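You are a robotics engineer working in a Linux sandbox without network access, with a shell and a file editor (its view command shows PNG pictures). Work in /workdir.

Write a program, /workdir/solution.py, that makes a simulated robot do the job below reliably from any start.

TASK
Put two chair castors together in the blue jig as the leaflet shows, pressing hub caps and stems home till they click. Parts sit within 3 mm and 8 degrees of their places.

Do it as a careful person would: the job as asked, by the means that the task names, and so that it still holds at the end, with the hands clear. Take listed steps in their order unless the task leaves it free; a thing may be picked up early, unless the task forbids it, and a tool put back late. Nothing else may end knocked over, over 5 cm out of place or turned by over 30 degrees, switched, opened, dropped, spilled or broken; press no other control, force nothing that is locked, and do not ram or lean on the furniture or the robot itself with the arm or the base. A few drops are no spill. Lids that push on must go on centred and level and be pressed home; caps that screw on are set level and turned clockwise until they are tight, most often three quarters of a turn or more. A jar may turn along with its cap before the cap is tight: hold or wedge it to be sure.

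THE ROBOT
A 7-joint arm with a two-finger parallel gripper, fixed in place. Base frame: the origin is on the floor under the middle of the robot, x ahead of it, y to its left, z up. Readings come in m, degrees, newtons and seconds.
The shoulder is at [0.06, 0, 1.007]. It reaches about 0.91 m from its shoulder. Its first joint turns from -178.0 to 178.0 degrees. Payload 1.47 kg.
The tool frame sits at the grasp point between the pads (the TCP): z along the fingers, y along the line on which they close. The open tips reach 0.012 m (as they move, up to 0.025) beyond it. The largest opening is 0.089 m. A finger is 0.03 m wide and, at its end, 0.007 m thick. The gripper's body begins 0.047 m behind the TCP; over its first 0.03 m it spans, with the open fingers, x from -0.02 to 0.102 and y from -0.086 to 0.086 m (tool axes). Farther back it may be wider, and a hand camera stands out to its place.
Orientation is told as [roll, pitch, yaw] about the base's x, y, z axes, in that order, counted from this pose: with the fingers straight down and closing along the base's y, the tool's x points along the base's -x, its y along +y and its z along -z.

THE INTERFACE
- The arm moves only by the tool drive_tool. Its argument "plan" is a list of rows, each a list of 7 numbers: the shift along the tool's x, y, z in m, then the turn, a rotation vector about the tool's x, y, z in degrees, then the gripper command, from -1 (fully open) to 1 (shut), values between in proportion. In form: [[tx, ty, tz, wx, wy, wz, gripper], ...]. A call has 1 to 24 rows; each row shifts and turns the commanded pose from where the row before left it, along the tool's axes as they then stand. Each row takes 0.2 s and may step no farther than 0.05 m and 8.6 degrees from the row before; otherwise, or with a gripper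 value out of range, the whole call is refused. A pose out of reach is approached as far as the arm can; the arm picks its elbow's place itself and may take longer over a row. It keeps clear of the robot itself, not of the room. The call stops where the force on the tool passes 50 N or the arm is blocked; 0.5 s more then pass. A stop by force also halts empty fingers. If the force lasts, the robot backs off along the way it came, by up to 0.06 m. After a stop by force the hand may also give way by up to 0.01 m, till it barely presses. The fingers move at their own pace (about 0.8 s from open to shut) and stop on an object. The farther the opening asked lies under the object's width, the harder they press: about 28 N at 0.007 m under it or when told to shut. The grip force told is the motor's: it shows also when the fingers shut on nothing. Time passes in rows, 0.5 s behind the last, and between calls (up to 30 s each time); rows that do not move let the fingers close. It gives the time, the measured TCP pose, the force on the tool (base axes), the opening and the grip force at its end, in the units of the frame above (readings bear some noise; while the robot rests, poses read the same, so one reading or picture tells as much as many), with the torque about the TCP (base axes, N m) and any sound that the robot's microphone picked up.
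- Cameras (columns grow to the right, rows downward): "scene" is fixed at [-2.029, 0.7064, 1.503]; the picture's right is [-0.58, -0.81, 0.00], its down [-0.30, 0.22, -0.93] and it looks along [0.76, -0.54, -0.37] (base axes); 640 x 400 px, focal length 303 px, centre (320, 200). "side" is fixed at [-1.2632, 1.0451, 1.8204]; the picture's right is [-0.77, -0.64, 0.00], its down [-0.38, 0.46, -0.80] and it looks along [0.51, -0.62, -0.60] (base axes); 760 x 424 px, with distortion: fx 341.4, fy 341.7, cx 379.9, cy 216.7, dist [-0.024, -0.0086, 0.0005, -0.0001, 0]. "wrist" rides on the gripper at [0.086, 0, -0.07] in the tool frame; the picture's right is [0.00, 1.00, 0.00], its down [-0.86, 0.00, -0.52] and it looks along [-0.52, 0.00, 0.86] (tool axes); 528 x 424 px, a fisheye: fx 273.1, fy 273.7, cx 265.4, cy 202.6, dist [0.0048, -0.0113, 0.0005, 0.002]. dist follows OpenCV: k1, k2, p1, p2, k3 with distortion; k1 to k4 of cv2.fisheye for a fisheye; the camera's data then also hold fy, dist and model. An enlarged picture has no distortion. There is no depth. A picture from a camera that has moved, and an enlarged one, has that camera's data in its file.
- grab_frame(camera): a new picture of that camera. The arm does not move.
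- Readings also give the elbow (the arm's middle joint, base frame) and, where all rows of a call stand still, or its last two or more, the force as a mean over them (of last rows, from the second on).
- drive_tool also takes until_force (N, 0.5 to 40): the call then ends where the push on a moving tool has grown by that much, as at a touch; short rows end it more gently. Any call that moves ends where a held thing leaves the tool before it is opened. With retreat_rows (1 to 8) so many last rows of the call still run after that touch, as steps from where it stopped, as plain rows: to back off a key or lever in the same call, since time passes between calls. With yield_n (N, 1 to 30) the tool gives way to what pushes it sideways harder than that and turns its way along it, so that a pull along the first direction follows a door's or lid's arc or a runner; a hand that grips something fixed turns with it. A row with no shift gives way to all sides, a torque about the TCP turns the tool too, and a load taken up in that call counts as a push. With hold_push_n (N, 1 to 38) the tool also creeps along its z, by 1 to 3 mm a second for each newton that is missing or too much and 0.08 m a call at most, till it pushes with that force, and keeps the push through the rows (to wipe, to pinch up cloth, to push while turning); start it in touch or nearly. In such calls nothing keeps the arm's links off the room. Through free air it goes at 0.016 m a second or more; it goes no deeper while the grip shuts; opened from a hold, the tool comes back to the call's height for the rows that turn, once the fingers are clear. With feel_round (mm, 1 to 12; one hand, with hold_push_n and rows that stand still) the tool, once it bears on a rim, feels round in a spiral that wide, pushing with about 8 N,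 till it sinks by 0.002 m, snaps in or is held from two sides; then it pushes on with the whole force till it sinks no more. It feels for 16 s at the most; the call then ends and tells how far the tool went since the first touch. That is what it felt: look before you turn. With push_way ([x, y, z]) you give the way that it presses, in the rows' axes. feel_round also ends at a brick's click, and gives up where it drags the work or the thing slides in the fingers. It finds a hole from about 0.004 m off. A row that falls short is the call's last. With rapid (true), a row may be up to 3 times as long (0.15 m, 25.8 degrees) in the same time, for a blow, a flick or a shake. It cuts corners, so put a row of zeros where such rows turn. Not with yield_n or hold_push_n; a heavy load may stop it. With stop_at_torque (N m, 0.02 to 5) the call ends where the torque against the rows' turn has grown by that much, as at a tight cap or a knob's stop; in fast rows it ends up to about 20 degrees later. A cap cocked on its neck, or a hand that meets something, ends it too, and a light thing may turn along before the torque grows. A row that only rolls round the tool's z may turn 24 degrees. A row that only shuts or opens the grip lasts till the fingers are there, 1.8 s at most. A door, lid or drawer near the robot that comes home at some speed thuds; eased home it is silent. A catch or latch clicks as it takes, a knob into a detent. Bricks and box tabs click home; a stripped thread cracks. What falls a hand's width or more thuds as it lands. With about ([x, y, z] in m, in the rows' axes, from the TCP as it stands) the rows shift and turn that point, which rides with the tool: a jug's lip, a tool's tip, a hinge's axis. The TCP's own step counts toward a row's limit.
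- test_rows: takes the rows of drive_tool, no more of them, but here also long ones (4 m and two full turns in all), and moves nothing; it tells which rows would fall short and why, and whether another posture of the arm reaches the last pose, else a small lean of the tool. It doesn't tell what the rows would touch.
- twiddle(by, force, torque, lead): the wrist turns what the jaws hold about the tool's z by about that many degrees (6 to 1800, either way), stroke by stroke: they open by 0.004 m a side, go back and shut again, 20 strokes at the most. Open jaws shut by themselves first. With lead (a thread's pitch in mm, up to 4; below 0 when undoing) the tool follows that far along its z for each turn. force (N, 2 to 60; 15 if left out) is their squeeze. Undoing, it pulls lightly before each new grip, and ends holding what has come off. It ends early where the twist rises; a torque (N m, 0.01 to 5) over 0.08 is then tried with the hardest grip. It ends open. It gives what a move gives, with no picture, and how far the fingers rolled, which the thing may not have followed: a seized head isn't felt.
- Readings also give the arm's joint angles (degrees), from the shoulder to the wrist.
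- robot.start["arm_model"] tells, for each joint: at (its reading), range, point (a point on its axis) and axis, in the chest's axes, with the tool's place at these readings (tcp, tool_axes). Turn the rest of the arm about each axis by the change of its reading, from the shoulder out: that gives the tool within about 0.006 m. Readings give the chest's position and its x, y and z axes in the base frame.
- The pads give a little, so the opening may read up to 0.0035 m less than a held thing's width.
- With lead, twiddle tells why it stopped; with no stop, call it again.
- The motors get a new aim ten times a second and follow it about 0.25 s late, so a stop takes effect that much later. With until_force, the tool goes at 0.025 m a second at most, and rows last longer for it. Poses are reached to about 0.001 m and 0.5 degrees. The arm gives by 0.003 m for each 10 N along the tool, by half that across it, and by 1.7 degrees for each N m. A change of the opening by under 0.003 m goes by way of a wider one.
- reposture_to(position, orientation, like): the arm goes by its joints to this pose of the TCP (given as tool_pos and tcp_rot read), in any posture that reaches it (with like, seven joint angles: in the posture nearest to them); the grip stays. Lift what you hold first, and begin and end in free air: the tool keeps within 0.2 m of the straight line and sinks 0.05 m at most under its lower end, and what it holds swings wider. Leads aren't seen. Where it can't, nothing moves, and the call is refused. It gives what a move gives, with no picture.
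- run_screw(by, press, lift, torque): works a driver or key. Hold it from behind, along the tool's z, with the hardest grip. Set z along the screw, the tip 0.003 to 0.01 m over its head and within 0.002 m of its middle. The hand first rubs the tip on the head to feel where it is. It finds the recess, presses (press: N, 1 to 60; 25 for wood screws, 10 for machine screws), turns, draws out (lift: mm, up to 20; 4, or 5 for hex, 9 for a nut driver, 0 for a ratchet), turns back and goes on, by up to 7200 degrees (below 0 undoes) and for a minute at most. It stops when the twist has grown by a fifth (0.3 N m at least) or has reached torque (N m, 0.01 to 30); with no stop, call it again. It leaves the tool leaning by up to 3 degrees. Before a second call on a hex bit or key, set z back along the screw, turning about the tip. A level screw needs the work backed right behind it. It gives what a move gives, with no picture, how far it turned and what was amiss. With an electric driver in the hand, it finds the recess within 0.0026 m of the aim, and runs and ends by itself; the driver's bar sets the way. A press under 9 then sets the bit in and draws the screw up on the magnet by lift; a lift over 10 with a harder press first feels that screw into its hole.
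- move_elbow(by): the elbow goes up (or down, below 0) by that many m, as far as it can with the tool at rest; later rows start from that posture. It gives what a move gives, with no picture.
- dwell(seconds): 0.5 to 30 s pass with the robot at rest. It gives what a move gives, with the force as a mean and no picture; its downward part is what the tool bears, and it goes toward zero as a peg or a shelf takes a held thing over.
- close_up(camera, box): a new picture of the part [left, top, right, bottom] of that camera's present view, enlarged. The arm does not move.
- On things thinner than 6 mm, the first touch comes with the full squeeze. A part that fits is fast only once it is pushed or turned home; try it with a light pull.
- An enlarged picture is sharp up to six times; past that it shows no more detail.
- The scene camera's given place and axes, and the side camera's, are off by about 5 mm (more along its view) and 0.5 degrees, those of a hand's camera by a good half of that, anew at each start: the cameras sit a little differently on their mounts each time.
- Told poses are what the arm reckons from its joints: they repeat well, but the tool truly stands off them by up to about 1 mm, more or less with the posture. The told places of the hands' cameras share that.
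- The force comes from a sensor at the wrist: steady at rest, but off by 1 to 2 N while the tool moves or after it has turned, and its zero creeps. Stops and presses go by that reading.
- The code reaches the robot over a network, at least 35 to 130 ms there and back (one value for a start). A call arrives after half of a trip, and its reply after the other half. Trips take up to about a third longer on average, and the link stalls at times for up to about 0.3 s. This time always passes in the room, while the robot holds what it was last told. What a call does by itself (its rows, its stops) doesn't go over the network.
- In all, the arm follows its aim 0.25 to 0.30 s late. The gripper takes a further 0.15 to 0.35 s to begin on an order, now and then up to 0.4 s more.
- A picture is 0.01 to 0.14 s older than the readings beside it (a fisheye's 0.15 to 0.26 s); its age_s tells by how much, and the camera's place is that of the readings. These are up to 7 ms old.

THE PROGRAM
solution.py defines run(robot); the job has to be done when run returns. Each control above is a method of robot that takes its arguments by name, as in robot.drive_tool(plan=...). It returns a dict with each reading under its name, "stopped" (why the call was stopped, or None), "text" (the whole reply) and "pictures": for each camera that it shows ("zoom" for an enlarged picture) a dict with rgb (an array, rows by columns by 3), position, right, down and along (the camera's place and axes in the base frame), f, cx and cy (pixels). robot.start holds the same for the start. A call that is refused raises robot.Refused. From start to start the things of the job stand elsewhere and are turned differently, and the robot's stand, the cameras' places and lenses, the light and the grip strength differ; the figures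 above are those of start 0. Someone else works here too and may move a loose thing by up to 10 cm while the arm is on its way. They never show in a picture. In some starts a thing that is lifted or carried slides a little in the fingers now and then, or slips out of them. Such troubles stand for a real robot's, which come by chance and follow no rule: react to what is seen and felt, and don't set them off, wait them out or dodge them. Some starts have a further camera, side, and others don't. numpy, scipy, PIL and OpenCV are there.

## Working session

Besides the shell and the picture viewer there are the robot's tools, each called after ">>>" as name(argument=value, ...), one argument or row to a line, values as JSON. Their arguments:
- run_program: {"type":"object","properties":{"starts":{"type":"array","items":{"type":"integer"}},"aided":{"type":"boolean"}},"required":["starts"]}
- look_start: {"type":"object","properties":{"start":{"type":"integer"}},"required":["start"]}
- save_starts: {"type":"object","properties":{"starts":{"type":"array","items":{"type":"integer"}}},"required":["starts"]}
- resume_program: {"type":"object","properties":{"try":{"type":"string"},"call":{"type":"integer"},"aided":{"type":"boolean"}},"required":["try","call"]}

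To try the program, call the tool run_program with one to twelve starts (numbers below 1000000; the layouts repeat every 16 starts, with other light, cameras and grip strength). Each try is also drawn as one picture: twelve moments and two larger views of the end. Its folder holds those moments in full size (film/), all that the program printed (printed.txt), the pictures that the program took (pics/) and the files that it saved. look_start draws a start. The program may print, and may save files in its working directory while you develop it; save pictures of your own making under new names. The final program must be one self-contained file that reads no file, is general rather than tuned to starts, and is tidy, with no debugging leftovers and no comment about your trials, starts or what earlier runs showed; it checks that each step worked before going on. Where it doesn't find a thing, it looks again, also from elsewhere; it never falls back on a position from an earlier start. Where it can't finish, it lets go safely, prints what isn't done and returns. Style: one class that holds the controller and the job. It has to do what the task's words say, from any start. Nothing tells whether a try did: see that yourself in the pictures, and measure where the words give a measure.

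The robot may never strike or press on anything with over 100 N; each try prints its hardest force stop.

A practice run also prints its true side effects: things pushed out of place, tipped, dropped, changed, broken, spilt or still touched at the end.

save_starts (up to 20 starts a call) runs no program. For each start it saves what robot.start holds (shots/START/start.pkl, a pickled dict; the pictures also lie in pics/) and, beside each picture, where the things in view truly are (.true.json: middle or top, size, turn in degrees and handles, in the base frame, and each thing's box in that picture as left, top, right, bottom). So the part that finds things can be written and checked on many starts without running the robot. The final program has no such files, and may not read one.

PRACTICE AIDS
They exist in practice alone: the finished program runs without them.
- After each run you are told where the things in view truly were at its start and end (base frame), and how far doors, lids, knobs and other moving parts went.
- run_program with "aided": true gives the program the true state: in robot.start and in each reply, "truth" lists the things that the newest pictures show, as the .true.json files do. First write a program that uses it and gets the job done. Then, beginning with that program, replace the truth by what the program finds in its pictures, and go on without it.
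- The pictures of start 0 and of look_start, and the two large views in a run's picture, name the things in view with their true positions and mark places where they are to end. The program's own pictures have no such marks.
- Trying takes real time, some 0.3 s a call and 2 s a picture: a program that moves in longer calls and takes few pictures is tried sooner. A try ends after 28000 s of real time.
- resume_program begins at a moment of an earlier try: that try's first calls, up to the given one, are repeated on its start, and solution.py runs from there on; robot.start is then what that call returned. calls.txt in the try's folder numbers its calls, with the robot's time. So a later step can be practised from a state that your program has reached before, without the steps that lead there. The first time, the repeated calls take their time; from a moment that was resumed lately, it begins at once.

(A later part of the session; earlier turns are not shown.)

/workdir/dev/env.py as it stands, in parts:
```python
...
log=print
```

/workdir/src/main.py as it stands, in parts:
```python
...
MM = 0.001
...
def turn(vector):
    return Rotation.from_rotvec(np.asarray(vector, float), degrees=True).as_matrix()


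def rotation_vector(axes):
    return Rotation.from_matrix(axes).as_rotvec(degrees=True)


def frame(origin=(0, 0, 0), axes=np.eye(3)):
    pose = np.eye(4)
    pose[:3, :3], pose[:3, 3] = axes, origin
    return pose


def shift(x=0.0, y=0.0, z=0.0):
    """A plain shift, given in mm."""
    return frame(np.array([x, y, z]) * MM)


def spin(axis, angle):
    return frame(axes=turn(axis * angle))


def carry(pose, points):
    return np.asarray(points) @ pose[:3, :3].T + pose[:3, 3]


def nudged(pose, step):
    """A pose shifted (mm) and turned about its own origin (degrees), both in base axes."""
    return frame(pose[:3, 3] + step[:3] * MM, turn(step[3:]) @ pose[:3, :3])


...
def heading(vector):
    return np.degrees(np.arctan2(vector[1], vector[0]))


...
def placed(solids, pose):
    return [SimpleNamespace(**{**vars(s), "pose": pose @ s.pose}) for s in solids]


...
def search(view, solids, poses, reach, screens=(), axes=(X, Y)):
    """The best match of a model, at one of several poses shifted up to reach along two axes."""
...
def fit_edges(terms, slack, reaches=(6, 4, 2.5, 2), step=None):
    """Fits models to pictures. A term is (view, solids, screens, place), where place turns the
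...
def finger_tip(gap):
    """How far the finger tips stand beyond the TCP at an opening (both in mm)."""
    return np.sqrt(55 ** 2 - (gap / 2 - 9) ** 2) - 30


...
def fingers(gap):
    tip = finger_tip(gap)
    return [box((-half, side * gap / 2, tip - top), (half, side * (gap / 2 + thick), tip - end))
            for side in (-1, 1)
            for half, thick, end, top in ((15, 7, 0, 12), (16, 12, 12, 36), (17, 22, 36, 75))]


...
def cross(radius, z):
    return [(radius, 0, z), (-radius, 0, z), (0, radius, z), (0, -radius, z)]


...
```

```bash
cd /workdir && python - <<'E'
import glob,re,collections
import numpy as np
ray=np.array([-0.67,0,0.74]); perp=np.array([0.74,0,0.67])
for f in sorted(glob.glob('runs/02[1-9]*/log.txt')+glob.glob('runs/03[0-7]*/log.txt')):
    kind=None; n=0; L=open(f).read().split('\n')
    for i,l in enumerate(L):
        if l and not l.startswith(' '): kind=l.split()[0]; n=0
        if l.startswith('   hold'):
            v=np.array([float(x) for x in re.findall(r'-?\d+\.\d*',l)]); n+=1
            if abs(v[:3]@perp)>1.3 or abs(v[:3]@ray)>3 or abs(v[4])>3: print(f[5:17],kind,n,v[:3],'rot',v[3:6],'q',v[6],'ray %.1f perp %.1f'%(v[:3]@ray,v[:3]@perp),'|',L[i+1].strip()[:22])
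E
```

```text
021_start7/l axle 1 [ 3.1 -0.1 -5.1] rot [-0.  -0.3  0. ] q 0.6 ray -5.9 perp -1.1 | left 9.1 of 4 [-0.2, 0
021_start7/l axle 2 [-3.2 -0.   5.1] rot [ 0.  -0.3  0. ] q 0.66 ray 5.9 perp 1.0 | left 4.0 of 4 [-0.2, 0
021_start9/l cap 1 [-2.1 -0.   2.9] rot [-0.  -0.2 -0. ] q 0.81 ray 3.6 perp 0.4 | left 2.5 of 7 [0.5, -1
023_start107 wheel 1 [0.1 0.  4.1] rot [ 0.1  0.3 -0. ] q 0.77 ray 3.0 perp 2.8 | left 0.8 of 54 [-0.3, 
023_start98/ axle 2 [ 3.3  0.  -5.3] rot [ 0.   1.2 -0. ] q 0.6 ray -6.1 perp -1.1 | left 8.4 of 4 [0.2, 0.
023_start98/ axle 4 [-5.4 -0.   7.2] rot [ -0.  -11.4  -0. ] q 0.73 ray 8.9 perp 0.8 | left 1.3 of 4 [-1.3, 0
023_start98/ axle 1 [3.6 0.3 8.1] rot [ 0.2 11.9 -0. ] q 0.51 ray 3.6 perp 8.1 | left 0.1 of 4 [-0.4, 0
023_start98/ wheel 1 [ 0.   0.1 10. ] rot [-0.1  0.1  0. ] q 0.79 ray 7.4 perp 6.7 | left 0.2 of 25 [-0.3, 
024_start7/l axle 1 [ 3.  -0.1 -4.6] rot [-0.  -0.3  0. ] q 0.65 ray -5.4 perp -0.9 | left 7.7 of 4 [-0.4, 0
024_start7/l axle 2 [-2.5 -0.1  4.2] rot [-0.2  0.1 -0. ] q 0.61 ray 4.8 perp 1.0 | left 3.5 of 4 [-0.4, 0
024_start7/l body 1 [-2.  -0.1 -0.3] rot [ 0.3 -0.7 -2.1] q 0.55 ray 1.1 perp -1.7 | left 0.7 of 36 [-0.1, 
025_start202 axle 1 [ 2.1  0.1 -4.3] rot [-0.  -0.5 -0. ] q 0.73 ray -4.6 perp -1.3 | left 4.3 of 4 [1.8, 3.
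025_start202 axle 2 [-2.7 -0.1  4.4] rot [ 0. -0.  0.] q 0.84 ray 5.1 perp 1.0 | left -0.2 of 4 [1.8, 3
025_start204 axle 1 [-1.2  0.   3.4] rot [ 0.1 -0.1  0. ] q 0.77 ray 3.3 perp 1.4 | left -0.6 of 4 [-0.7, 
025_start204 wheel 1 [-0.3  0.   2.8] rot [0.1 0.1 0. ] q 0.78 ray 2.3 perp 1.7 | left 0.5 of 54 [0.0, -
025_start204 body 1 [-0.8 -0.1 -0.5] rot [ 0.4  3.4 -0.9] q 0.77 ray 0.2 perp -0.9 | left 7.5 of 36 [0.0, -
025_start205 axle 1 [-1.9 -0.2  2.4] rot [-0.4  0.4  0. ] q 0.69 ray 3.0 perp 0.2 | left 0.8 of 4 [-0.3, 0
025_start209 axle 1 [-3.7 -0.2  5.3] rot [-0.2  0.1 -0. ] q 0.64 ray 6.4 perp 0.8 | left -0.5 of 4 [0.0, 0
026_start1/l axle 1 [ 2.8  0.1 -5.6] rot [-0.   0.6  0. ] q 0.64 ray -6.0 perp -1.7 | left 9.5 of 4 [0.0, 0.
026_start1/l axle 2 [-3.4 -0.   5.7] rot [-0.  -1.4  0. ] q 0.91 ray 6.5 perp 1.3 | left 3.8 of 4 [0.0, 0.
026_start1/l axle 3 [ 3.3  0.1 -6.1] rot [-0.   0.6 -0. ] q 0.6 ray -6.7 perp -1.6 | left 9.9 of 4 [-0.1, 0
026_start1/l axle 5 [-4.3 -0.   5.2] rot [ -0.2 -11.   -0.1] q 0.7 ray 6.7 perp 0.3 | left 2.5 of 4 [-1.0, 1
026_start1/l axle 6 [ 3.8  0.1 -4.2] rot [ 0.1 11.6  0. ] q 0.64 ray -5.7 perp -0.0 | left 4.0 of 4 [1.2, 2.
026_start1/l axle 7 [ 8.3  0.1 -7.3] rot [ 0.2 24.2 -0.2] q 0.62 ray -11.0 perp 1.3 | left 10.5 of 4 [1.2, 2
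026_start1/l axle 8 [-9.7 -0.1  7.8] rot [  0.2 -23.7  -0. ] q 0.46 ray 12.3 perp -2.0 | left 6.0 of 4 [-0.4, -
026_start1/l axle 9 [ 7.5  0.  -3.9] rot [-0.  24.3  0. ] q 0.63 ray -7.9 perp 2.9 | left 10.5 of 4 [-0.4, 
026_start1/l axle 10 [-10.    0.1  10.9] rot [  0.  -24.1  -0. ] q 0.56 ray 14.8 perp -0.1 | left 0.3 of 4 [-0.3, 0
027_start209 axle 1 [-3.5 -0.2  5.5] rot [-0.2  0.3  0. ] q 0.7 ray 6.4 perp 1.1 | left 1.1 of 4 [0.0, 0.
027_start209 axle 1 [ 1.6  0.  -3.4] rot [ 0.  0. -0.] q 0.72 ray -3.6 perp -1.1 | left 3.4 of 4 [0.3, 1.
027_start209 axle 3 [-2.8 -0.1  4.9] rot [-0.   0.7  0. ] q 0.91 ray 5.5 perp 1.2 | left 0.0 of 4 [1.7, 1.
027_start214 stem 1 [ 0.8 -0.4 -3.2] rot [ 0.  -0.1 -0.9] q 0.79 ray -2.9 perp -1.6 | left -0.1 of 18 [-0.7,
028_start227 axle 1 [ 4.  -0.2  8.4] rot [-0.2 12.1  0. ] q 0.46 ray 3.5 perp 8.6 | ! 66   SHORT
028_start227 axle 2 [-5.1 -0.1 -6.9] rot [ -0.1 -11.7  -0.1] q 0.62 ray -1.7 perp -8.4 | left 1.1 of 4 [-1.6, -
037_start241 axle 1 [-2.7 -0.4  4.3] rot [-0.3  0.  -0. ] q 0.61 ray 5.0 perp 0.9 | left -0.6 of 4 [-0.3, 
037_start241 wheel 1 [-0.4  0.2  8.8] rot [-0.5 -0.3 -0. ] q 0.67 ray 6.8 perp 5.6 | left -0.2 of 25 [-0.3,
037_start241 cap 7 [ 0.1 -0.  -2.1] rot [-0.  -0.1 -0. ] q 0.84 ray -1.6 perp -1.3 | left 5.0 of 7 [-0.3, 0
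```

```bash
cd /workdir && cat /tmp/12.py /tmp/v.py /tmp/sub.py; ls runs/*/log.pkl | wc -l; du -sh runs
```

```text
exec(open('/tmp/v.py').read())
import glob
def job(run,call):
    d=pickle.load(open(f'/workdir/runs/{run}/log.pkl','rb')); st=[s for s in d['states'] if s[0]<=call][-1]
    j=CastorJob(SimpleNamespace(start=pickle.load(open('/workdir/shots/%d/start.pkl'%(int(run.split('start')[1])%16),'rb'))))
    n,j.jig,j.mount,j.grey,parts,fitted=st; j.table=j.jig[2,3]-0.016; j.yaw=heading(j.jig[:3,0])-90
    P=lambda L:[SimpleNamespace(kind=KINDS[x[0]],pose=x[1],merit=1,done=True) for x in L]
    j.parts=P(parts); j.steps=P(fitted); j.stands=P(d['states'][0][4])
    looks=[k[1] for k in d['kept'] if k[0]=='look'][:8]
    j.clutter=np.vstack([np.empty((0,3))]+[off_colour(v,j.table,j.grey) for v in looks])
    sp=carry(inv(j.jig),[*carry(j.jig,corners(JIG[:1])),*map(middle_of,j.stands)]); j.area=np.array([sp.min(0)[:2],sp.max(0)[:2]])
    return j,d
if __name__=='__main__':
  k=KINDS['body']
  near=UPS.query(UPS.data,25)[1]; h=-((k.points-k.middle)@UPS.data.T).min(0); rest=near[np.arange(UPS.n),h[near].argmin(1)]
  for _ in range(6): rest=rest[rest]
  for r in np.unique(rest): print('rest',UPS.data[r]*10,'tilt %.0f h %.1f share %.2f'%(angle_between(UPS.data[r],Z),h[r]/MM,np.mean(rest==r)))
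  for run,calls in (('021_start2',[291]),('021_start11',[273,303]),('021_start7',[565]),('021_start9',[120,150])):
    for call in calls:
        j,d=job(run,call); E=[x for x in d['kept'] if x[0]=='examine']; e=min(E[::2],key=lambda x:abs(x[6]-call)); k=KINDS[e[2]]
        part=SimpleNamespace(kind=k,pose=e[3]); j.parts=[p for p in j.parts if apart(p,part)>0.01]; j.overview=e[1]; t=time.time()
        g=j.choose_turn(part,j.surroundings(part))
        if g is None: print(run,k.name,'None'); continue
        up=g.lean[2]@g.held[:3,:3]
        print(run,k.name,'tilt %.0f'%angle_between(e[3][:3,2],Z),'merit %.1f'%g.merit,'w',g.width,g.opening,'hand %.0f bend %.0f'%(angle_between(g.tool[:3,2],-Z),j.wrist_bend(g.tool)),'up',up*10,'raw %.0f unrest %.0f'%(angle_between(up,Z),k.unrest[UPS.query(up)[1]]),'lean %.0f'%angle_between(g.lean[:,2],-Z),'%.1fs'%(time.time()-t))
exec(open('/workdir/dev/env.py').read())
def kept(run): return pickle.load(open(f'/workdir/runs/{run}/log.pkl','rb'))['kept']
def sub(path,old,new,count=1):
    s=open(path).read(); assert s.count(old)>=1,(path,old); open(path,'w').write(s.replace(old,new,count))
A='/workdir/src/a_lib.py'; B='/workdir/src/b_spot.py'; M='/workdir/src/b_models.py'; J='/workdir/src/d_job1.py'; C='/workdir/src/c_job0.py'; D='/workdir/src/x_dev.py'

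def between(path,a,b,new):
    s=open(path).read(); i=s.index(a); j=s.index(b,i); open(path,'w').write(s[:i]+new+s[j:])
F='/workdir/src/main.py'
94
8.7G	runs
```

```bash
cd /workdir && cat dev/env.py | head -30; cat > /tmp/40.py <<'E'
exec(open('/tmp/v.py').read())
import glob,re
cases=[]
for f in sorted(glob.glob('/workdir/runs/02[1-9]*/log.pkl')+glob.glob('/workdir/runs/037*/log.pkl')):
    d=pickle.load(open(f,'rb')); L=open(f[:-3]+'txt').read().split('\n'); H=[k for k in d['kept'] if k[0]=='hold']; i=0; prior=None; odd=False
    for a,l in enumerate(L):
        if l and not l.startswith(' '): n=0; odd=False
        if l.startswith('   examine'): odd=True
        if l.startswith('   hold'):
            v=np.array([float(x) for x in re.findall(r'-?\d+\.\d*',l)]); k=H[i]; i+=1; n+=1
            g=inv(k[4])@k[3]
            if n==1: prior=frame(g[:3,3]-v[:3]*MM,turn(v[3:6]).T@g[:3,:3])
            st=[s for s in d['states'] if s[0]<=k[6]][-1]
            cases.append(dict(run=f[14:-8],kind=k[2],n=n,view=k[1],tool=k[4],gap=k[5],call=k[6],prior=prior,old=g,q=v[6],jig=st[1],fitted=st[5],odd=odd,next=L[a+1].strip()[:22]))
pickle.dump(cases,open('/tmp/holds.pkl','wb')); print(len(cases))
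E
OMP_NUM_THREADS=1 python /tmp/40.py; ls -la /tmp/holds.pkl
```

```text
import sys,os; sys.path.insert(0,'/workdir/dev')
from tools import *
import tools
sheet=tools.grid
for _f in os.environ.get('SRC','main.py').split(): exec(compile(''.join(open('/workdir/src/'+_g).read() for _g in _f.split('+')),_f,'exec'))
M=SimpleNamespace(model_edges=model_edges,project=project,carry=carry)
def ov(view,items,scale=1.0,gain=1.3,text=None,screens=(),spacing=None): return overlay(M,view,items,scale,float(gain),text,screens,spacing)
log=print
610
-rw-r--r-- 1 agent agent 510863911 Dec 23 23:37 /tmp/holds.pkl
```

```bash
cd /workdir && cat > /tmp/41.py <<'E'
exec(open('/tmp/v.py').read())
cases=pickle.load(open('/tmp/holds.pkl','rb'))
def screens_of(c):
    things=[(JIG[:1],shift(z=-4.5)@c['jig']),(fingers(c['gap']),c['tool']),*[(STATION[:3],c['jig']@s) for s in STATIONS],*[(KINDS[n].solids,p) for n,p in c['fitted']]]
    return [s for solids,pose in things for s in placed(solids,pose)]
def old(c):
    kind,tool,view,screens=KINDS[c['kind']],c['tool'],c['view'],screens_of(c); pose=tool@c['prior']
    pivot, slides = tool @ shift(z=finger_tip(c['gap']) - 5), (Z, 0.3 * np.cross(Z, tool[:3, 1]))
    fits = []
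    for swing in (0, 12, -12, 24, -24):
        guess = pivot @ spin(Y, swing) @ inv(pivot) @ pose
        guess = inv(tool) @ search(view, kind.solids, [guess], 0.012, screens, slides)
        step, (quality,) = fit_edges([(view, kind.solids, screens, lambda s: tool @ nudged(guess, s))],[2, 0.4, 2, 0.5, 3, 1], (10, 8, 6, 4, 3, 2))
        fits.append((quality, nudged(guess, step)))
        if quality > 0.6: break
    return max(fits, key=lambda fit: fit[0])
def new(c,swings=(0,)):
    kind,tool,view,screens=KINDS[c['kind']],c['tool'],c['view'],screens_of(c); pose=tool@c['prior']
    pivot = frame(carry(tool, Z*(finger_tip(c['gap']) - 5)*MM), turn(Z*(heading(tool[:3,1])-90)))
    out=[]
    for swing in swings:
        guess = pivot @ spin(Y, swing) @ inv(pivot) @ pose
        guess = search(view, kind.solids, [guess], 0.012, screens, (Z, 0*Z))
        place=lambda s: pivot@nudged(np.eye(4),s)@inv(pivot)@guess
        step,(q,)=fit_edges([(view,kind.solids,screens,place)],[0,0.4,2,0.5,1,1],(10,8,6,4,3,2))
        out.append((q,inv(tool)@place(step)))
    return out
def delta(c,g): return np.r_[(g-c['prior'])[:3,3]/MM,rotation_vector(g[:3,:3]@c['prior'][:3,:3].T)]
if __name__=='__main__':
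    part=int(sys.argv[1]); res=[]
    for i,c in enumerate(cases):
        if i%2!=part: continue
        qo,go=old(c); N=new(c,(0,12,-12)); c['view'].maps={}
        res.append((i,qo,delta(c,go),[(q,delta(c,g)) for q,g in N]))
    pickle.dump(res,open('/tmp/r41_%d.pkl'%part,'wb'))
E
export OMP_NUM_THREADS=1 OPENBLAS_NUM_THREADS=1; time (python /tmp/41.py 0 & python /tmp/41.py 1; wait)
```

```text
real	2m1.748s
user	3m57.500s
sys	0m3.010s
```

```bash
cd /workdir && cat > /tmp/42.py <<'E'
exec(open('/tmp/41.py').read().split("if __name__")[0])
np.set_printoptions(precision=1,suppress=True,linewidth=200)
R=sorted(pickle.load(open('/tmp/r41_0.pkl','rb'))+pickle.load(open('/tmp/r41_1.pkl','rb')),key=lambda r:r[0])
for k in KINDS:
  for odd in (False,True):
    S=[r for r in R if cases[r[0]]['kind']==k and cases[r[0]]['n']==1 and cases[r[0]]['odd']==odd]
    if not S: continue
    pc=lambda a:np.percentile(a,[0,10,50,90,100],0).T
    print(k,odd,len(S),'q old',pc([r[1]*100 for r in S]).round(),'q new',pc([r[3][0][0]*100 for r in S]).round(),'z new',pc([r[3][0][1][2] for r in S]),'pitch new',pc([r[3][0][1][4] for r in S]))
for i,qo,do,N in R:
    c=cases[i]; q,d=N[0]
    if qo-q>0.08 or q<0.55 or max(N[1][0],N[2][0])>q+0.05 or abs(d[2])>2 or abs(d[4])>2: print(i,c['run'],c['kind'],c['n'],'odd'*c['odd'],'old %.2f'%qo,do[[0,2,4]],'new %.2f'%q,d[[0,2,4]],'alt %.2f %.2f'%(N[1][0],N[2][0]),c['next'])
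E
python /tmp/42.py
```

```text
axle False 79 q old [46. 58. 70. 88. 96.] q new [50. 55. 70. 88. 95.] z new [-1.5 -0.4  0.1  0.4  2.3] pitch new [-0.7 -0.6 -0.3 -0.   0.5]
axle True 1 q old [88. 88. 88. 88. 88.] q new [88. 88. 88. 88. 88.] z new [0.7 0.7 0.7 0.7 0.7] pitch new [-0.6 -0.6 -0.6 -0.6 -0.6]
wheel False 140 q old [62. 71. 78. 83. 91.] q new [55. 68. 76. 82. 91.] z new [-0.8 -0.4  0.   0.4  9.9] pitch new [-0.5 -0.   0.4  0.7  1.1]
wheel True 9 q old [65. 67. 77. 81. 89.] q new [65. 67. 77. 81. 90.] z new [-0.8 -0.4  0.   0.3  0.4] pitch new [-0.4 -0.1  0.3  0.6  0.7]
body False 51 q old [70. 73. 79. 82. 83.] q new [56. 67. 76. 81. 83.] z new [-1.  -0.5  0.   0.4  0.8] pitch new [-0.   0.2  0.5  0.8  3.6]
body True 20 q old [54. 69. 77. 80. 81.] q new [42. 60. 75. 79. 81.] z new [-2.3 -0.9 -0.3  0.3  0.4] pitch new [-0.6 -0.3  0.2  0.8  2.7]
disc False 63 q old [72. 77. 84. 89. 93.] q new [67. 76. 85. 88. 90.] z new [-2.  -0.6 -0.2  0.2  0.5] pitch new [-0.5 -0.2  0.1  0.4  0.5]
disc True 8 q old [74. 77. 81. 86. 86.] q new [69. 74. 78. 83. 83.] z new [-1.5 -1.1 -0.3  0.2  0.7] pitch new [-0.6 -0.3 -0.1  0.4  0.7]
cap False 58 q old [73. 76. 83. 90. 95.] q new [59. 68. 80. 86. 92.] z new [-1.  -0.6 -0.1  0.2  0.5] pitch new [-0.3 -0.2  0.2  0.4  0.5]
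cap True 22 q old [70. 74. 86. 91. 93.] q new [57. 64. 71. 84. 85.] z new [-0.8 -0.6 -0.2  0.2  0.4] pitch new [-0.   0.1  0.2  0.4  0.4]
stem False 59 q old [42. 63. 76. 83. 85.] q new [54. 60. 68. 75. 84.] z new [-2.1 -0.4  0.   0.5  2.2] pitch new [-0.6 -0.2  0.   0.1  0.3]
stem True 11 q old [56. 58. 73. 83. 84.] q new [55. 59. 68. 77. 83.] z new [-0.1 -0.   0.3  1.4  1.5] pitch new [-0.1 -0.1  0.1  0.2  0.3]
0 021_start11 axle 1  old 0.64 [-0.5 -0.3  0.3] new 0.53 [-0.1 -1.  -0.2] alt 0.34 0.30 left 0.5 of 4 [0.1, 0.
1 021_start11 axle 1  old 0.54 [-1.2  0.9  0.1] new 0.54 [-0.3 -0.4 -0.6] alt 0.42 0.40 left 0.6 of 4 [-0.4, -
10 021_start2 axle 1  old 0.67 [-0.   0.7 -0.1] new 0.57 [-0.1  0.8  0.1] alt 0.55 0.42 left 0.5 of 4 [-0.1, 0
37 021_start7 cap 1 odd old 0.90 [-1.6  1.  -0.6] new 0.66 [ 0.  -0.4  0.2] alt 0.37 0.42 ! 760   SHORT
38 021_start7 cap 2 odd old 0.88 [-1.4  0.7 -0.7] new 0.67 [ 0.  -0.4  0.2] alt 0.40 0.42 ! 776   SHORT
39 021_start7 cap 3 odd old 0.84 [-1.5  0.9 -0.8] new 0.67 [ 0.  -0.5  0.1] alt 0.40 0.40 ! 789   SHORT
40 021_start7 cap 4 odd old 0.86 [-1.4  0.7 -0.7] new 0.66 [ 0.  -0.5  0.1] alt 0.38 0.41 ! 800   SHORT
41 021_start7 cap 5 odd old 0.88 [-1.4  0.7 -0.7] new 0.66 [ 0.  -0.5  0.1] alt 0.39 0.42 ! 811   SHORT
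42 021_start7 cap 6 odd old 0.87 [-1.4  0.7 -0.7] new 0.65 [ 0.  -0.5  0.1] alt 0.39 0.41 ! 822   SHORT
43 021_start7 cap 1 odd old 0.89 [-1.1  1.1 -0.5] new 0.79 [0.  0.1 0.1] alt 0.40 0.51 ! 872   SHORT
45 021_start7 cap 3 odd old 0.87 [-1.   1.  -0.7] new 0.78 [-0.   0.1  0. ] alt 0.37 0.48 ! 900   SHORT
46 021_start7 cap 4 odd old 0.86 [-1.   1.  -0.6] new 0.77 [-0.   0.1  0. ] alt 0.37 0.51 ! 912   SHORT
47 021_start7 cap 5 odd old 0.83 [-1.2  1.1 -0.8] new 0.73 [-0.   0.1  0. ] alt 0.36 0.46 ! 923   SHORT
48 021_start7 cap 6 odd old 0.84 [-1.2  1.1 -0.7] new 0.75 [-0.   0.1  0. ] alt 0.35 0.47 ! 934   SHORT
49 021_start7 cap 1 odd old 0.89 [-1.7  1.2 -0.3] new 0.65 [ 0.  -0.3  0.4] alt 0.39 0.44 ! 984   SHORT
50 021_start7 cap 2 odd old 0.89 [-1.7  1.1 -0.5] new 0.65 [ 0.  -0.3  0.3] alt 0.41 0.42 ! 999   SHORT
51 021_start7 cap 3 odd old 0.86 [-1.6  1.1 -0.5] new 0.62 [ 0.  -0.3  0.2] alt 0.38 0.44 ! 1012   SHORT
52 021_start7 cap 4 odd old 0.86 [-1.6  1.1 -0.5] new 0.61 [ 0.  -0.4  0.3] alt 0.38 0.43 ! 1025   SHORT
53 021_start7 cap 5 odd old 0.88 [-1.6  1.1 -0.5] new 0.60 [ 0.  -0.3  0.3] alt 0.36 0.41 ! 1037   SHORT
54 021_start7 cap 6 odd old 0.83 [-1.6  1.1 -0.4] new 0.60 [ 0.  -0.3  0.2] alt 0.39 0.39 ! 1047   SHORT
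55 021_start7 cap 1 odd old 0.90 [-1.7  1.  -0.5] new 0.64 [ 0.  -0.5  0.3] alt 0.36 0.46 ! 1096   SHORT
56 021_start7 cap 2 odd old 0.86 [-1.7  1.  -0.6] new 0.62 [ 0.  -0.5  0.3] alt 0.38 0.44 ! 1111   SHORT
57 021_start7 cap 3 odd old 0.84 [-1.7  0.9 -0.7] new 0.62 [ 0.  -0.5  0.2] alt 0.39 0.43 ! 1126   SHORT
58 021_start7 cap 4 odd old 0.84 [-1.6  0.9 -0.7] new 0.61 [ 0.  -0.5  0.2] alt 0.34 0.39 ! 1138   SHORT
59 021_start7 cap 5 odd old 0.83 [-1.6  0.9 -0.7] new 0.61 [ 0.  -0.5  0.2] alt 0.37 0.41 ! 1149   SHORT
60 021_start7 cap 6 odd old 0.83 [-1.6  0.9 -0.6] new 0.61 [ 0.  -0.5  0.3] alt 0.37 0.39 ! 1159   SHORT
73 021_start7 cap 1 odd old 0.91 [-1.5  1.1 -0.5] new 0.68 [ 0.  -0.2  0.3] alt 0.39 0.42 ! 1434   SHORT
74 021_start7 cap 2 odd old 0.90 [-1.5  1.  -0.6] new 0.67 [ 0.  -0.2  0.2] alt 0.39 0.42 ! 1449   SHORT
75 021_start7 cap 3 odd old 0.82 [-1.8  1.4 -0.9] new 0.64 [ 0.  -0.3  0.1] alt 0.34 0.37 ! 1462   SHORT
76 021_start7 cap 4 odd old 0.85 [-1.5  1.1 -0.7] new 0.67 [ 0.  -0.3  0.2] alt 0.38 0.39 ! 1474   SHORT
77 021_start7 cap 5 odd old 0.87 [-1.5  1.1 -0.7] new 0.65 [ 0.  -0.3  0.2] alt 0.34 0.38 ! 1486   SHORT
78 021_start7 cap 6 odd old 0.84 [-1.5  1.1 -0.7] new 0.63 [ 0.  -0.2  0.2] alt 0.35 0.38 ! 1497   SHORT
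79 021_start7 cap 1 odd old 0.93 [-1.3  1.  -1. ] new 0.71 [-0.  -0.1 -0. ] alt 0.39 0.48 ! 1545   SHORT
80 021_start7 cap 2 odd old 0.91 [-1.2  0.9 -1. ] new 0.69 [-0.  -0.1 -0.1] alt 0.37 0.48 ! 1560   SHORT
81 021_start7 cap 3 odd old 0.90 [-1.3  0.9 -1. ] new 0.69 [-0.  -0.1 -0.1] alt 0.38 0.47 ! 1573   SHORT
82 021_start7 cap 4 odd old 0.89 [-1.4  1.1 -1.1] new 0.66 [-0.  -0.1 -0.1] alt 0.40 0.43 ! 1586   SHORT
83 021_start7 cap 5 odd old 0.87 [-1.5  1.2 -1.1] new 0.65 [-0.  -0.1 -0.1] alt 0.36 0.40 ! 1598   SHORT
84 021_start7 cap 6 odd old 0.88 [-1.4  1.1 -1. ] new 0.65 [-0.  -0.1 -0. ] alt 0.39 0.39 ! 1609   SHORT
85 021_start7 cap 1 odd old 0.90 [-1.7  1.1 -0.8] new 0.64 [ 0.  -0.4  0.2] alt 0.39 0.44 ! 1659   SHORT
86 021_start7 cap 2 odd old 0.84 [-1.7  1.  -0.9] new 0.62 [ 0.  -0.4  0.1] alt 0.37 0.44 ! 1674   SHORT
87 021_start7 cap 3 odd old 0.86 [-1.7  1.  -0.9] new 0.62 [ 0.  -0.4  0.1] alt 0.35 0.43 ! 1688   SHORT
88 021_start7 cap 4 odd old 0.88 [-1.7  1.  -0.9] new 0.61 [ 0.  -0.4  0.1] alt 0.35 0.41 ! 1699   SHORT
89 021_start7 cap 5 odd old 0.84 [-1.7  1.  -0.9] new 0.59 [ 0.  -0.4  0.2] alt 0.37 0.39 ! 1709   SHORT
90 021_start7 cap 6 odd old 0.83 [-1.7  1.1 -0.8] new 0.59 [ 0.  -0.4  0.2] alt 0.37 0.40 ! 1720   SHORT
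97 021_start9 body 1  old 0.78 [-0.8  0.2  0.1] new 0.67 [-0.  -0.5  0.7] alt 0.29 0.32 left 7.5 of 36 [0.1, 0
103 021_start9 cap 1  old 0.80 [-2.2  3.  -0.2] new 0.59 [-0.1  0.5 -0.2] alt 0.47 0.52 left 2.5 of 7 [0.5, -1
107 023_start103 axle 1  old 0.59 [-1.2  2.  -0.2] new 0.55 [-0.4  0.7 -0.7] alt 0.34 0.36 left 1.5 of 4 [-1.2, 1
111 023_start103 body 1  old 0.78 [-0.7 -0.1  0.3] new 0.67 [-0.  -0.7  0.8] alt 0.27 0.34 left 5.7 of 36 [0.0, -
113 023_start103 disc 1  old 0.77 [-1.5  0.8 -0.2] new 0.68 [-0.  -0.7  0.3] alt 0.26 0.23 left 6.1 of 30 [-1.3, 
117 023_start103 cap 1  old 0.74 [-1.6  1.1  0.1] new 0.60 [ 0.3 -1.   0.1] alt 0.41 0.37 left 0.2 of 7 [-0.3, 0
118 023_start103 stem 1  old 0.74 [-0.9  0.9 -0.4] new 0.60 [-0.  -0.2  0.1] alt 0.45 0.40 left 0.3 of 18 [-1.0, 
120 023_start107 axle 1  old 0.57 [-0.4  0.9  0.1] new 0.51 [-0.1  0.2 -0.3] alt 0.46 0.47 left -0.4 of 4 [-0.4, 
122 023_start107 wheel 1  old 0.77 [0.1 4.1 0.3] new 0.77 [0.1 4.1 0.3] alt 0.15 0.23 left 0.8 of 54 [-0.3, 
131 023_start107 cap 1  old 0.84 [-1.2  1.1  0.1] new 0.75 [ 0.  -0.2  0.4] alt 0.42 0.48 left 3.4 of 7 [-0.7, -
134 023_start107 stem 1  old 0.72 [-0.8  1.  -0.7] new 0.61 [ 0.  -0.1 -0.1] alt 0.44 0.35 left 0.4 of 18 [0.0, -
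147 023_start111 stem 1  old 0.82 [ 0.7  0.3 -0.5] new 0.68 [ 0.   1.5 -0.4] alt 0.41 0.40 left -0.2 of 18 [-0.8,
151 023_start98 axle 3  old 0.74 [-2.7  3.  -0.3] new 0.65 [-0.1 -3.  -0.1] alt 0.58 0.56 left 9.1 of 4 [0.2, 0.
161 023_start98 wheel 1  old 0.79 [-0.  10.   0.1] new 0.79 [0.1 9.9 0.1] alt 0.20 0.22 left 0.2 of 25 [-0.3, 
162 023_start98 cap 1  old 0.87 [-1.3  0.9  0.1] new 0.78 [ 0.  -0.5  0.5] alt 0.39 0.47 left 0.5 of 7 [-0.2, -
164 023_start98 stem 1  old 0.76 [-0.9  1.2 -0.2] new 0.64 [-0.   0.1  0.1] alt 0.43 0.37 left 0.5 of 18 [-0.8, 
166 024_start11 axle 1  old 0.65 [-1.2  1.4  0.4] new 0.52 [-0.3 -0.1 -0.5] alt 0.32 0.35 left 0.9 of 4 [-1.6, 0
175 024_start11 wheel 1  old 0.72 [-0.8  0.8  0.2] new 0.64 [0.1 0.1 0.8] alt 0.17 0.18 left 3.9 of 25 [0.0, -
176 024_start11 cap 1  old 0.85 [-1.7  1.8  0.2] new 0.60 [ 0.  -0.1  0.1] alt 0.39 0.38 left 2.9 of 7 [-1.3, -
179 024_start11 stem 1  old 0.73 [-0.8  1.1 -0.4] new 0.62 [ 0.   0.1 -0. ] alt 0.46 0.40 left 0.4 of 18 [-0.4, 
190 024_start4 axle 1  old 0.69 [-1.6  1.3  0.2] new 0.57 [-0.3 -0.8 -0.5] alt 0.32 0.33 left 0.1 of 4 [0.0, 1.
204 024_start4 stem 1  old 0.78 [-0.9  1.4 -0.5] new 0.65 [-0.   0.2  0. ] alt 0.44 0.40 left 0.4 of 18 [-1.0, 
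205 024_start4 stem 1  old 0.77 [-0.7  1.1 -0.5] new 0.65 [-0.   0.2  0. ] alt 0.45 0.41 left 0.8 of 18 [-0.4, 
207 024_start7 axle 2  old 0.80 [ 0.9 -1.2 -0.8] new 0.63 [0.1 0.3 0.2] alt 0.46 0.55 left 3.5 of 4 [-0.4, 0
213 024_start7 body 1 odd old 0.54 [-2.  -0.3 -0.7] new 0.42 [-0.  -2.3  0.7] alt 0.24 0.25 left 0.7 of 36 [-0.1, 
218 024_start7 cap 1 odd old 0.71 [-0.5  0.1  0.7] new 0.57 [-0.  -0.5  0.2] alt 0.32 0.48 left 0.8 of 7 [-0.2, -
220 024_start7 stem 1 odd old 0.70 [-0.7  0.9 -0.5] new 0.55 [-0. -0.  0.] alt 0.46 0.35 left 0.4 of 18 [-0.4, 
234 025_start201 stem 1  old 0.75 [-1.1  1.  -0.6] new 0.61 [-0.  -0.5  0. ] alt 0.48 0.35 left 0.6 of 18 [-1.3, 
235 025_start201 stem 1  old 0.80 [-1.   1.3 -0.6] new 0.66 [-0. -0. -0.] alt 0.40 0.41 left 0.5 of 18 [-0.6, 
241 025_start202 body 1  old 0.80 [0.6 0.3 0.4] new 0.71 [-0.   0.8  0.1] alt 0.28 0.30 left 6.2 of 36 [-0.2, 
249 025_start202 stem 1 odd old 0.75 [-0.8  1.  -0.6] new 0.60 [ 0.  -0.1 -0.1] alt 0.38 0.39 left 0.1 of 18 [-0.4, 
251 025_start204 axle 1  old 0.79 [-1.2  3.4 -0.1] new 0.73 [-0.3  2.3 -0.5] alt 0.39 0.57 left -0.6 of 4 [-0.7, 
252 025_start204 axle 1  old 0.73 [-1.2  1.5  0.3] new 0.60 [ 0.3 -1.5  0.5] alt 0.38 0.61 left 0.5 of 4 [-1.3, -
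254 025_start204 wheel 1  old 0.78 [-0.3  2.8  0.1] new 0.77 [0.1 2.5 0.4] alt 0.26 0.19 left 0.5 of 54 [0.0, -
255 025_start204 body 1  old 0.77 [-0.8 -0.5  3.4] new 0.74 [-0.2 -1.   3.6] alt 0.28 0.27 left 7.5 of 36 [0.0, -
256 025_start204 body 1  old 0.80 [-0.8  0.3 -0.2] new 0.68 [ 0.  -0.4  0.3] alt 0.24 0.32 left 6.0 of 36 [0.0, 0
263 025_start204 stem 1  old 0.85 [-0.8  0.6 -0.2] new 0.69 [-0.  -0.4  0. ] alt 0.52 0.36 left 0.6 of 18 [-0.3, 
269 025_start205 body 1  old 0.80 [-0.1 -0.1  3. ] new 0.78 [ 0.1 -0.2  2.8] alt 0.33 0.33 left 6.3 of 36 [0.0, -
275 025_start205 cap 1  old 0.90 [-1.3  1.6 -0.3] new 0.81 [0.  0.4 0.3] alt 0.40 0.58 left 0.4 of 7 [-0.2, -
277 025_start205 stem 1  old 0.84 [-0.8  1.6 -0.4] new 0.75 [-0.   0.5  0.1] alt 0.51 0.39 left 0.7 of 18 [-0.5, 
278 025_start205 stem 1 odd old 0.84 [-0.9  1.4 -0.5] new 0.68 [ 0.   0.2 -0.1] alt 0.57 0.41 left 0.6 of 18 [-0.8, 
297 025_start208 axle 1  old 0.67 [-0.4  0.7  0.2] new 0.55 [-0.  -0.  -0.1] alt 0.37 0.45 left -0.5 of 4 [0.1, 0
308 025_start208 stem 1  old 0.64 [ 0.3  0.8 -2.2] new 0.55 [-0.   2.2  0. ] alt 0.39 0.43 left -0.1 of 18 [0.0, 
315 025_start211 body 1  old 0.70 [-0.6  0.4  0. ] new 0.61 [ 0.  0. -0.] alt 0.39 0.33 left 5.1 of 36 [-0.1, 
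323 025_start211 stem 1  old 0.77 [-0.7  1.1 -0.5] new 0.66 [ 0.   0.1 -0.1] alt 0.46 0.40 left 1.0 of 18 [-0.2, 
326 026_start1 axle 3  old 0.89 [-1.1  0.8 -0.4] new 0.76 [ 0.1 -1.4  0.1] alt 0.43 0.61 left 9.9 of 4 [-0.1, 0
328 026_start1 axle 5  old 0.72 [-3.9  4.5  0.4] new 0.65 [-0.2 -4.7 -0.4] alt 0.39 0.60 left 2.5 of 4 [-1.0, 1
329 026_start1 axle 6  old 0.70 [-4.   4.6  0.4] new 0.67 [ 0.5 -3.  -0.2] alt 0.41 0.55 left 4.0 of 4 [1.2, 2.
338 026_start1 body 1  old 0.77 [-0.8  0.2 -0.1] new 0.67 [-0.1 -0.5  0.5] alt 0.27 0.33 left 7.0 of 36 [0.1, -
343 026_start1 cap 1 odd old 0.83 [-1.3  1.5 -0.3] new 0.74 [0.  0.2 0.3] alt 0.40 0.51 proud 0.1 [-0.3  0.7  
344 026_start1 cap 1  old 0.79 [-1.   0.7  0.1] new 0.66 [ 0.1 -0.6  0. ] alt 0.44 0.52 left 0.6 of 7 [0.0, 0.
345 026_start1 stem 1  old 0.81 [-0.9  1.2 -0.4] new 0.65 [-0. -0. -0.] alt 0.31 0.36 left -0.1 of 18 [-0.5,
346 026_start1 stem 1  old 0.81 [-0.7  1.4 -0.3] new 0.67 [-0.   0.4  0. ] alt 0.47 0.40 left 0.6 of 18 [-1.1, 
348 026_start13 axle 1  old 0.79 [-1.   1.2  0.3] new 0.64 [-0.3 -0.1 -0.5] alt 0.34 0.43 left 0.9 of 4 [-2.0, 0
350 026_start13 wheel 1  old 0.81 [-0.7  0.2 -0.1] new 0.71 [ 0.2 -0.5  0.5] alt 0.25 0.22 left 0.3 of 54 [0.2, 0
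361 026_start13 stem 1  old 0.80 [-0.6  1.  -0.3] new 0.69 [-0.   0.3  0.1] alt 0.53 0.39 left 0.7 of 18 [-0.7, 
381 026_start6 body 1  old 0.70 [-0.7  0.4  0.3] new 0.56 [0.  0.  0.2] alt 0.34 0.32 left 6.7 of 36 [-0.3, 
387 026_start6 cap 1 odd old 0.85 [-1.5  1.3 -0.2] new 0.70 [ 0.  -0.2  0.2] alt 0.33 0.44 left 3.0 of 7 [-0.8, -
388 026_start6 stem 1 odd old 0.82 [-0.9  1.4 -0.6] new 0.70 [ 0.   0.2 -0.1] alt 0.37 0.36 left 0.9 of 18 [0.2, -
389 026_start6 stem 1  old 0.83 [-1.1  1.4 -0.5] new 0.69 [ 0.  0. -0.] alt 0.59 0.40 left 0.6 of 18 [-0.8, 
405 027_start209 stem 1  old 0.77 [-0.9  0.8 -0.3] new 0.67 [-0.  -0.4  0.1] alt 0.39 0.38 left 0.5 of 18 [-0.8, 
408 027_start212 axle 1  old 0.65 [-1.1  1.7  0.6] new 0.52 [-0.2  0.  -0.4] alt 0.24 0.50 left -0.1 of 4 [0.7, 1
419 027_start212 stem 1  old 0.75 [-1.1  1.3 -0.6] new 0.64 [-0.  -0.2  0.1] alt 0.37 0.33 left -0.1 of 18 [-0.2,
435 027_start214 axle 1  old 0.60 [-1.   0.6 -0.3] new 0.53 [-0.1 -0.4 -0.3] alt 0.42 0.47 left 0.1 of 4 [-0.4, -
436 027_start214 axle 1  old 0.58 [-1.7  2.5  1.2] new 0.50 [ 0.1 -0.5  0.1] alt 0.41 0.45 left -0.8 of 4 [-0.5, 
444 027_start214 wheel 1  old 0.77 [-1.2  0.3  0.3] new 0.55 [ 0.2 -0.8  1.1] alt 0.22 0.27 left 4.7 of 25 [0.4, 0
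445 027_start214 cap 1  old 0.90 [-1.2  1.  -0.1] new 0.76 [ 0.  -0.1  0.4] alt 0.38 0.53 proud 0.5 [0.4 0.4 0.5
447 027_start214 stem 1  old 0.79 [ 0.8 -3.2 -0.1] new 0.69 [ 0.  -2.1 -0.6] alt 0.37 0.45 left -0.1 of 18 [-0.7,
448 027_start214 stem 1  old 0.81 [-0.9  0.9 -0.2] new 0.68 [-0.  -0.2  0.1] alt 0.51 0.40 left -0.1 of 18 [-1.0,
460 027_start216 cap 1 odd old 0.82 [-1.1  0.5 -0. ] new 0.74 [ 0.  -0.6  0.4] alt 0.37 0.46 proud 0.8 [-0.8 -0.5  
461 027_start216 stem 1  old 0.67 [-0.1  0.6 -2.6] new 0.54 [ 0.  -0.4 -0. ] alt 0.35 0.37 left 0.6 of 18 [-0.3, 
465 027_start221 wheel 1  old 0.83 [-0.8  0.2  0.1] new 0.72 [ 0.1 -0.5  0.7] alt 0.20 0.25 left -0.4 of 54 [0.1, 
484 028_start226 cap 1  old 0.89 [-1.3  1.  -0. ] new 0.77 [ 0.  -0.4  0.3] alt 0.39 0.50 left 0.6 of 7 [-0.3, -
486 028_start227 axle 1  old 0.51 [-0.6  0.9  0.2] new 0.53 [-0.1  0.2 -0.2] alt 0.39 0.38 ! 66   SHORT
500 028_start227 stem 1 odd old 0.69 [-0.7  1.5  0.1] new 0.59 [0.  0.6 0.1] alt 0.45 0.43 left 0.8 of 18 [-0.1, 
502 028_start231 axle 1  old 0.77 [-0.6  0.7 -0. ] new 0.68 [-0.2  0.1 -0.4] alt 0.40 0.35 left 0.5 of 4 [-0.6, 0
509 028_start231 stem 1  old 0.72 [-0.7  0.9 -0.2] new 0.62 [-0.  0.  0.] alt 0.45 0.41 left 0.1 of 18 [-0.8, 
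512 028_start234 wheel 1  old 0.81 [-1.   0.9  0.2] new 0.64 [ 0.2 -0.   1. ] alt 0.23 0.23 left 34.5 of 54 [0.1, 
513 028_start234 wheel 1  old 0.81 [-0.8  0.8  0.3] new 0.68 [0.2 0.  1. ] alt 0.24 0.25 left -0.6 of 54 [-1.9,
515 028_start234 disc 1  old 0.79 [-1.4  1.4  0.2] new 0.67 [-0.   0.1  0.3] alt 0.25 0.24 left 4.8 of 30 [-0.1, 
518 028_start234 stem 1  old 0.74 [-1.3  1.7 -0.2] new 0.62 [-0.   0.   0.3] alt 0.40 0.37 left 0.9 of 18 [-1.3, 
545 037_start240 cap 1 odd old 0.83 [-1.2  0.8 -0.2] new 0.71 [ 0.2 -0.5  0.1] alt 0.45 0.44 left 0.6 of 7 [0.2, 0.
547 037_start240 stem 1  old 0.85 [-0.8  1.4 -0.5] new 0.71 [-0.   0.3  0. ] alt 0.54 0.44 left 0.5 of 18 [-0.2, 
548 037_start240 stem 1  old 0.85 [-0.8  1.1 -0.4] new 0.70 [ 0.   0.1 -0. ] alt 0.43 0.48 left -0.5 of 18 [-1.5,
550 037_start241 axle 1  old 0.70 [-1.2  1.5  0.1] new 0.60 [-0.2 -0.1 -0.3] alt 0.39 0.54 left 1.4 of 4 [-1.4, -
554 037_start241 body 1  old 0.74 [-1.   0.5  0.2] new 0.62 [-0.  -0.4  0.8] alt 0.24 0.31 left 6.6 of 36 [0.0, 0
555 037_start241 body 1 odd old 0.64 [-1.7  0.7  2.5] new 0.47 [-0.1 -0.8  2.7] alt 0.18 0.24 left -0.2 of 36 [-0.2,
558 037_start241 wheel 1  old 0.67 [-0.4  8.8 -0.3] new 0.66 [-0.   8.5 -0.1] alt 0.15 0.24 left -0.2 of 25 [-0.3,
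560 037_start241 cap 1  old 0.84 [-1.5  1.5 -0.1] new 0.68 [0.  0.  0.4] alt 0.38 0.40 left 3.3 of 7 [-0.8, -
561 037_start241 cap 2  old 0.84 [-1.4  1.4  0.1] new 0.66 [0.  0.1 0.4] alt 0.39 0.42 left 3.3 of 7 [-0.7, -
562 037_start241 cap 3  old 0.84 [-1.4  1.4 -0. ] new 0.66 [0.  0.1 0.4] alt 0.37 0.42 left 3.4 of 7 [-0.5, -
563 037_start241 cap 4  old 0.84 [-1.2  1.2  0.1] new 0.75 [ 0.  -0.1  0.4] alt 0.36 0.45 left 3.5 of 7 [-0.5, -
564 037_start241 cap 5  old 0.81 [-1.4  1.4  0. ] new 0.63 [0.  0.  0.4] alt 0.40 0.46 left 3.6 of 7 [0.0, -0
565 037_start241 cap 6  old 0.85 [-1.4  1.3 -0. ] new 0.76 [ 0.  -0.1  0.4] alt 0.31 0.43 left 3.6 of 7 [0.0, -0
566 037_start241 cap 7  old 0.85 [-1.3 -0.7 -0.1] new 0.67 [ 0.  -1.9  0.4] alt 0.37 0.43 left 5.0 of 7 [-0.3, 0
567 037_start241 cap 8  old 0.86 [-1.3 -0.7  0. ] new 0.71 [ 0.  -2.   0.4] alt 0.37 0.42 left 0.5 of 7 [-0.1, -
568 037_start241 cap 1  old 0.81 [-1.5  1.6 -0.3] new 0.66 [0.  0.2 0.2] alt 0.37 0.47 left 3.5 of 7 [-0.8, -
569 037_start241 cap 2  old 0.83 [-1.3  1.3 -0.4] new 0.73 [0.  0.2 0.3] alt 0.39 0.45 left 0.3 of 7 [-0.5, 0
570 037_start241 stem 1  old 0.68 [-1.1  1.6 -0.4] new 0.56 [-0.   0.1  0. ] alt 0.44 0.35 left 0.4 of 18 [-1.1, 
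571 037_start241 stem 1  old 0.67 [-1.4  1.8 -0.8] new 0.56 [-0.  -0.2  0.1] alt 0.34 0.37 left 0.7 of 18 [-0.5, 
600 037_start252 body 1 odd old 0.76 [-1.3 -0.1 -1. ] new 0.61 [-0.2 -1.2 -0.3] alt 0.23 0.36 left 0.3 of 36 [0.2, -
```

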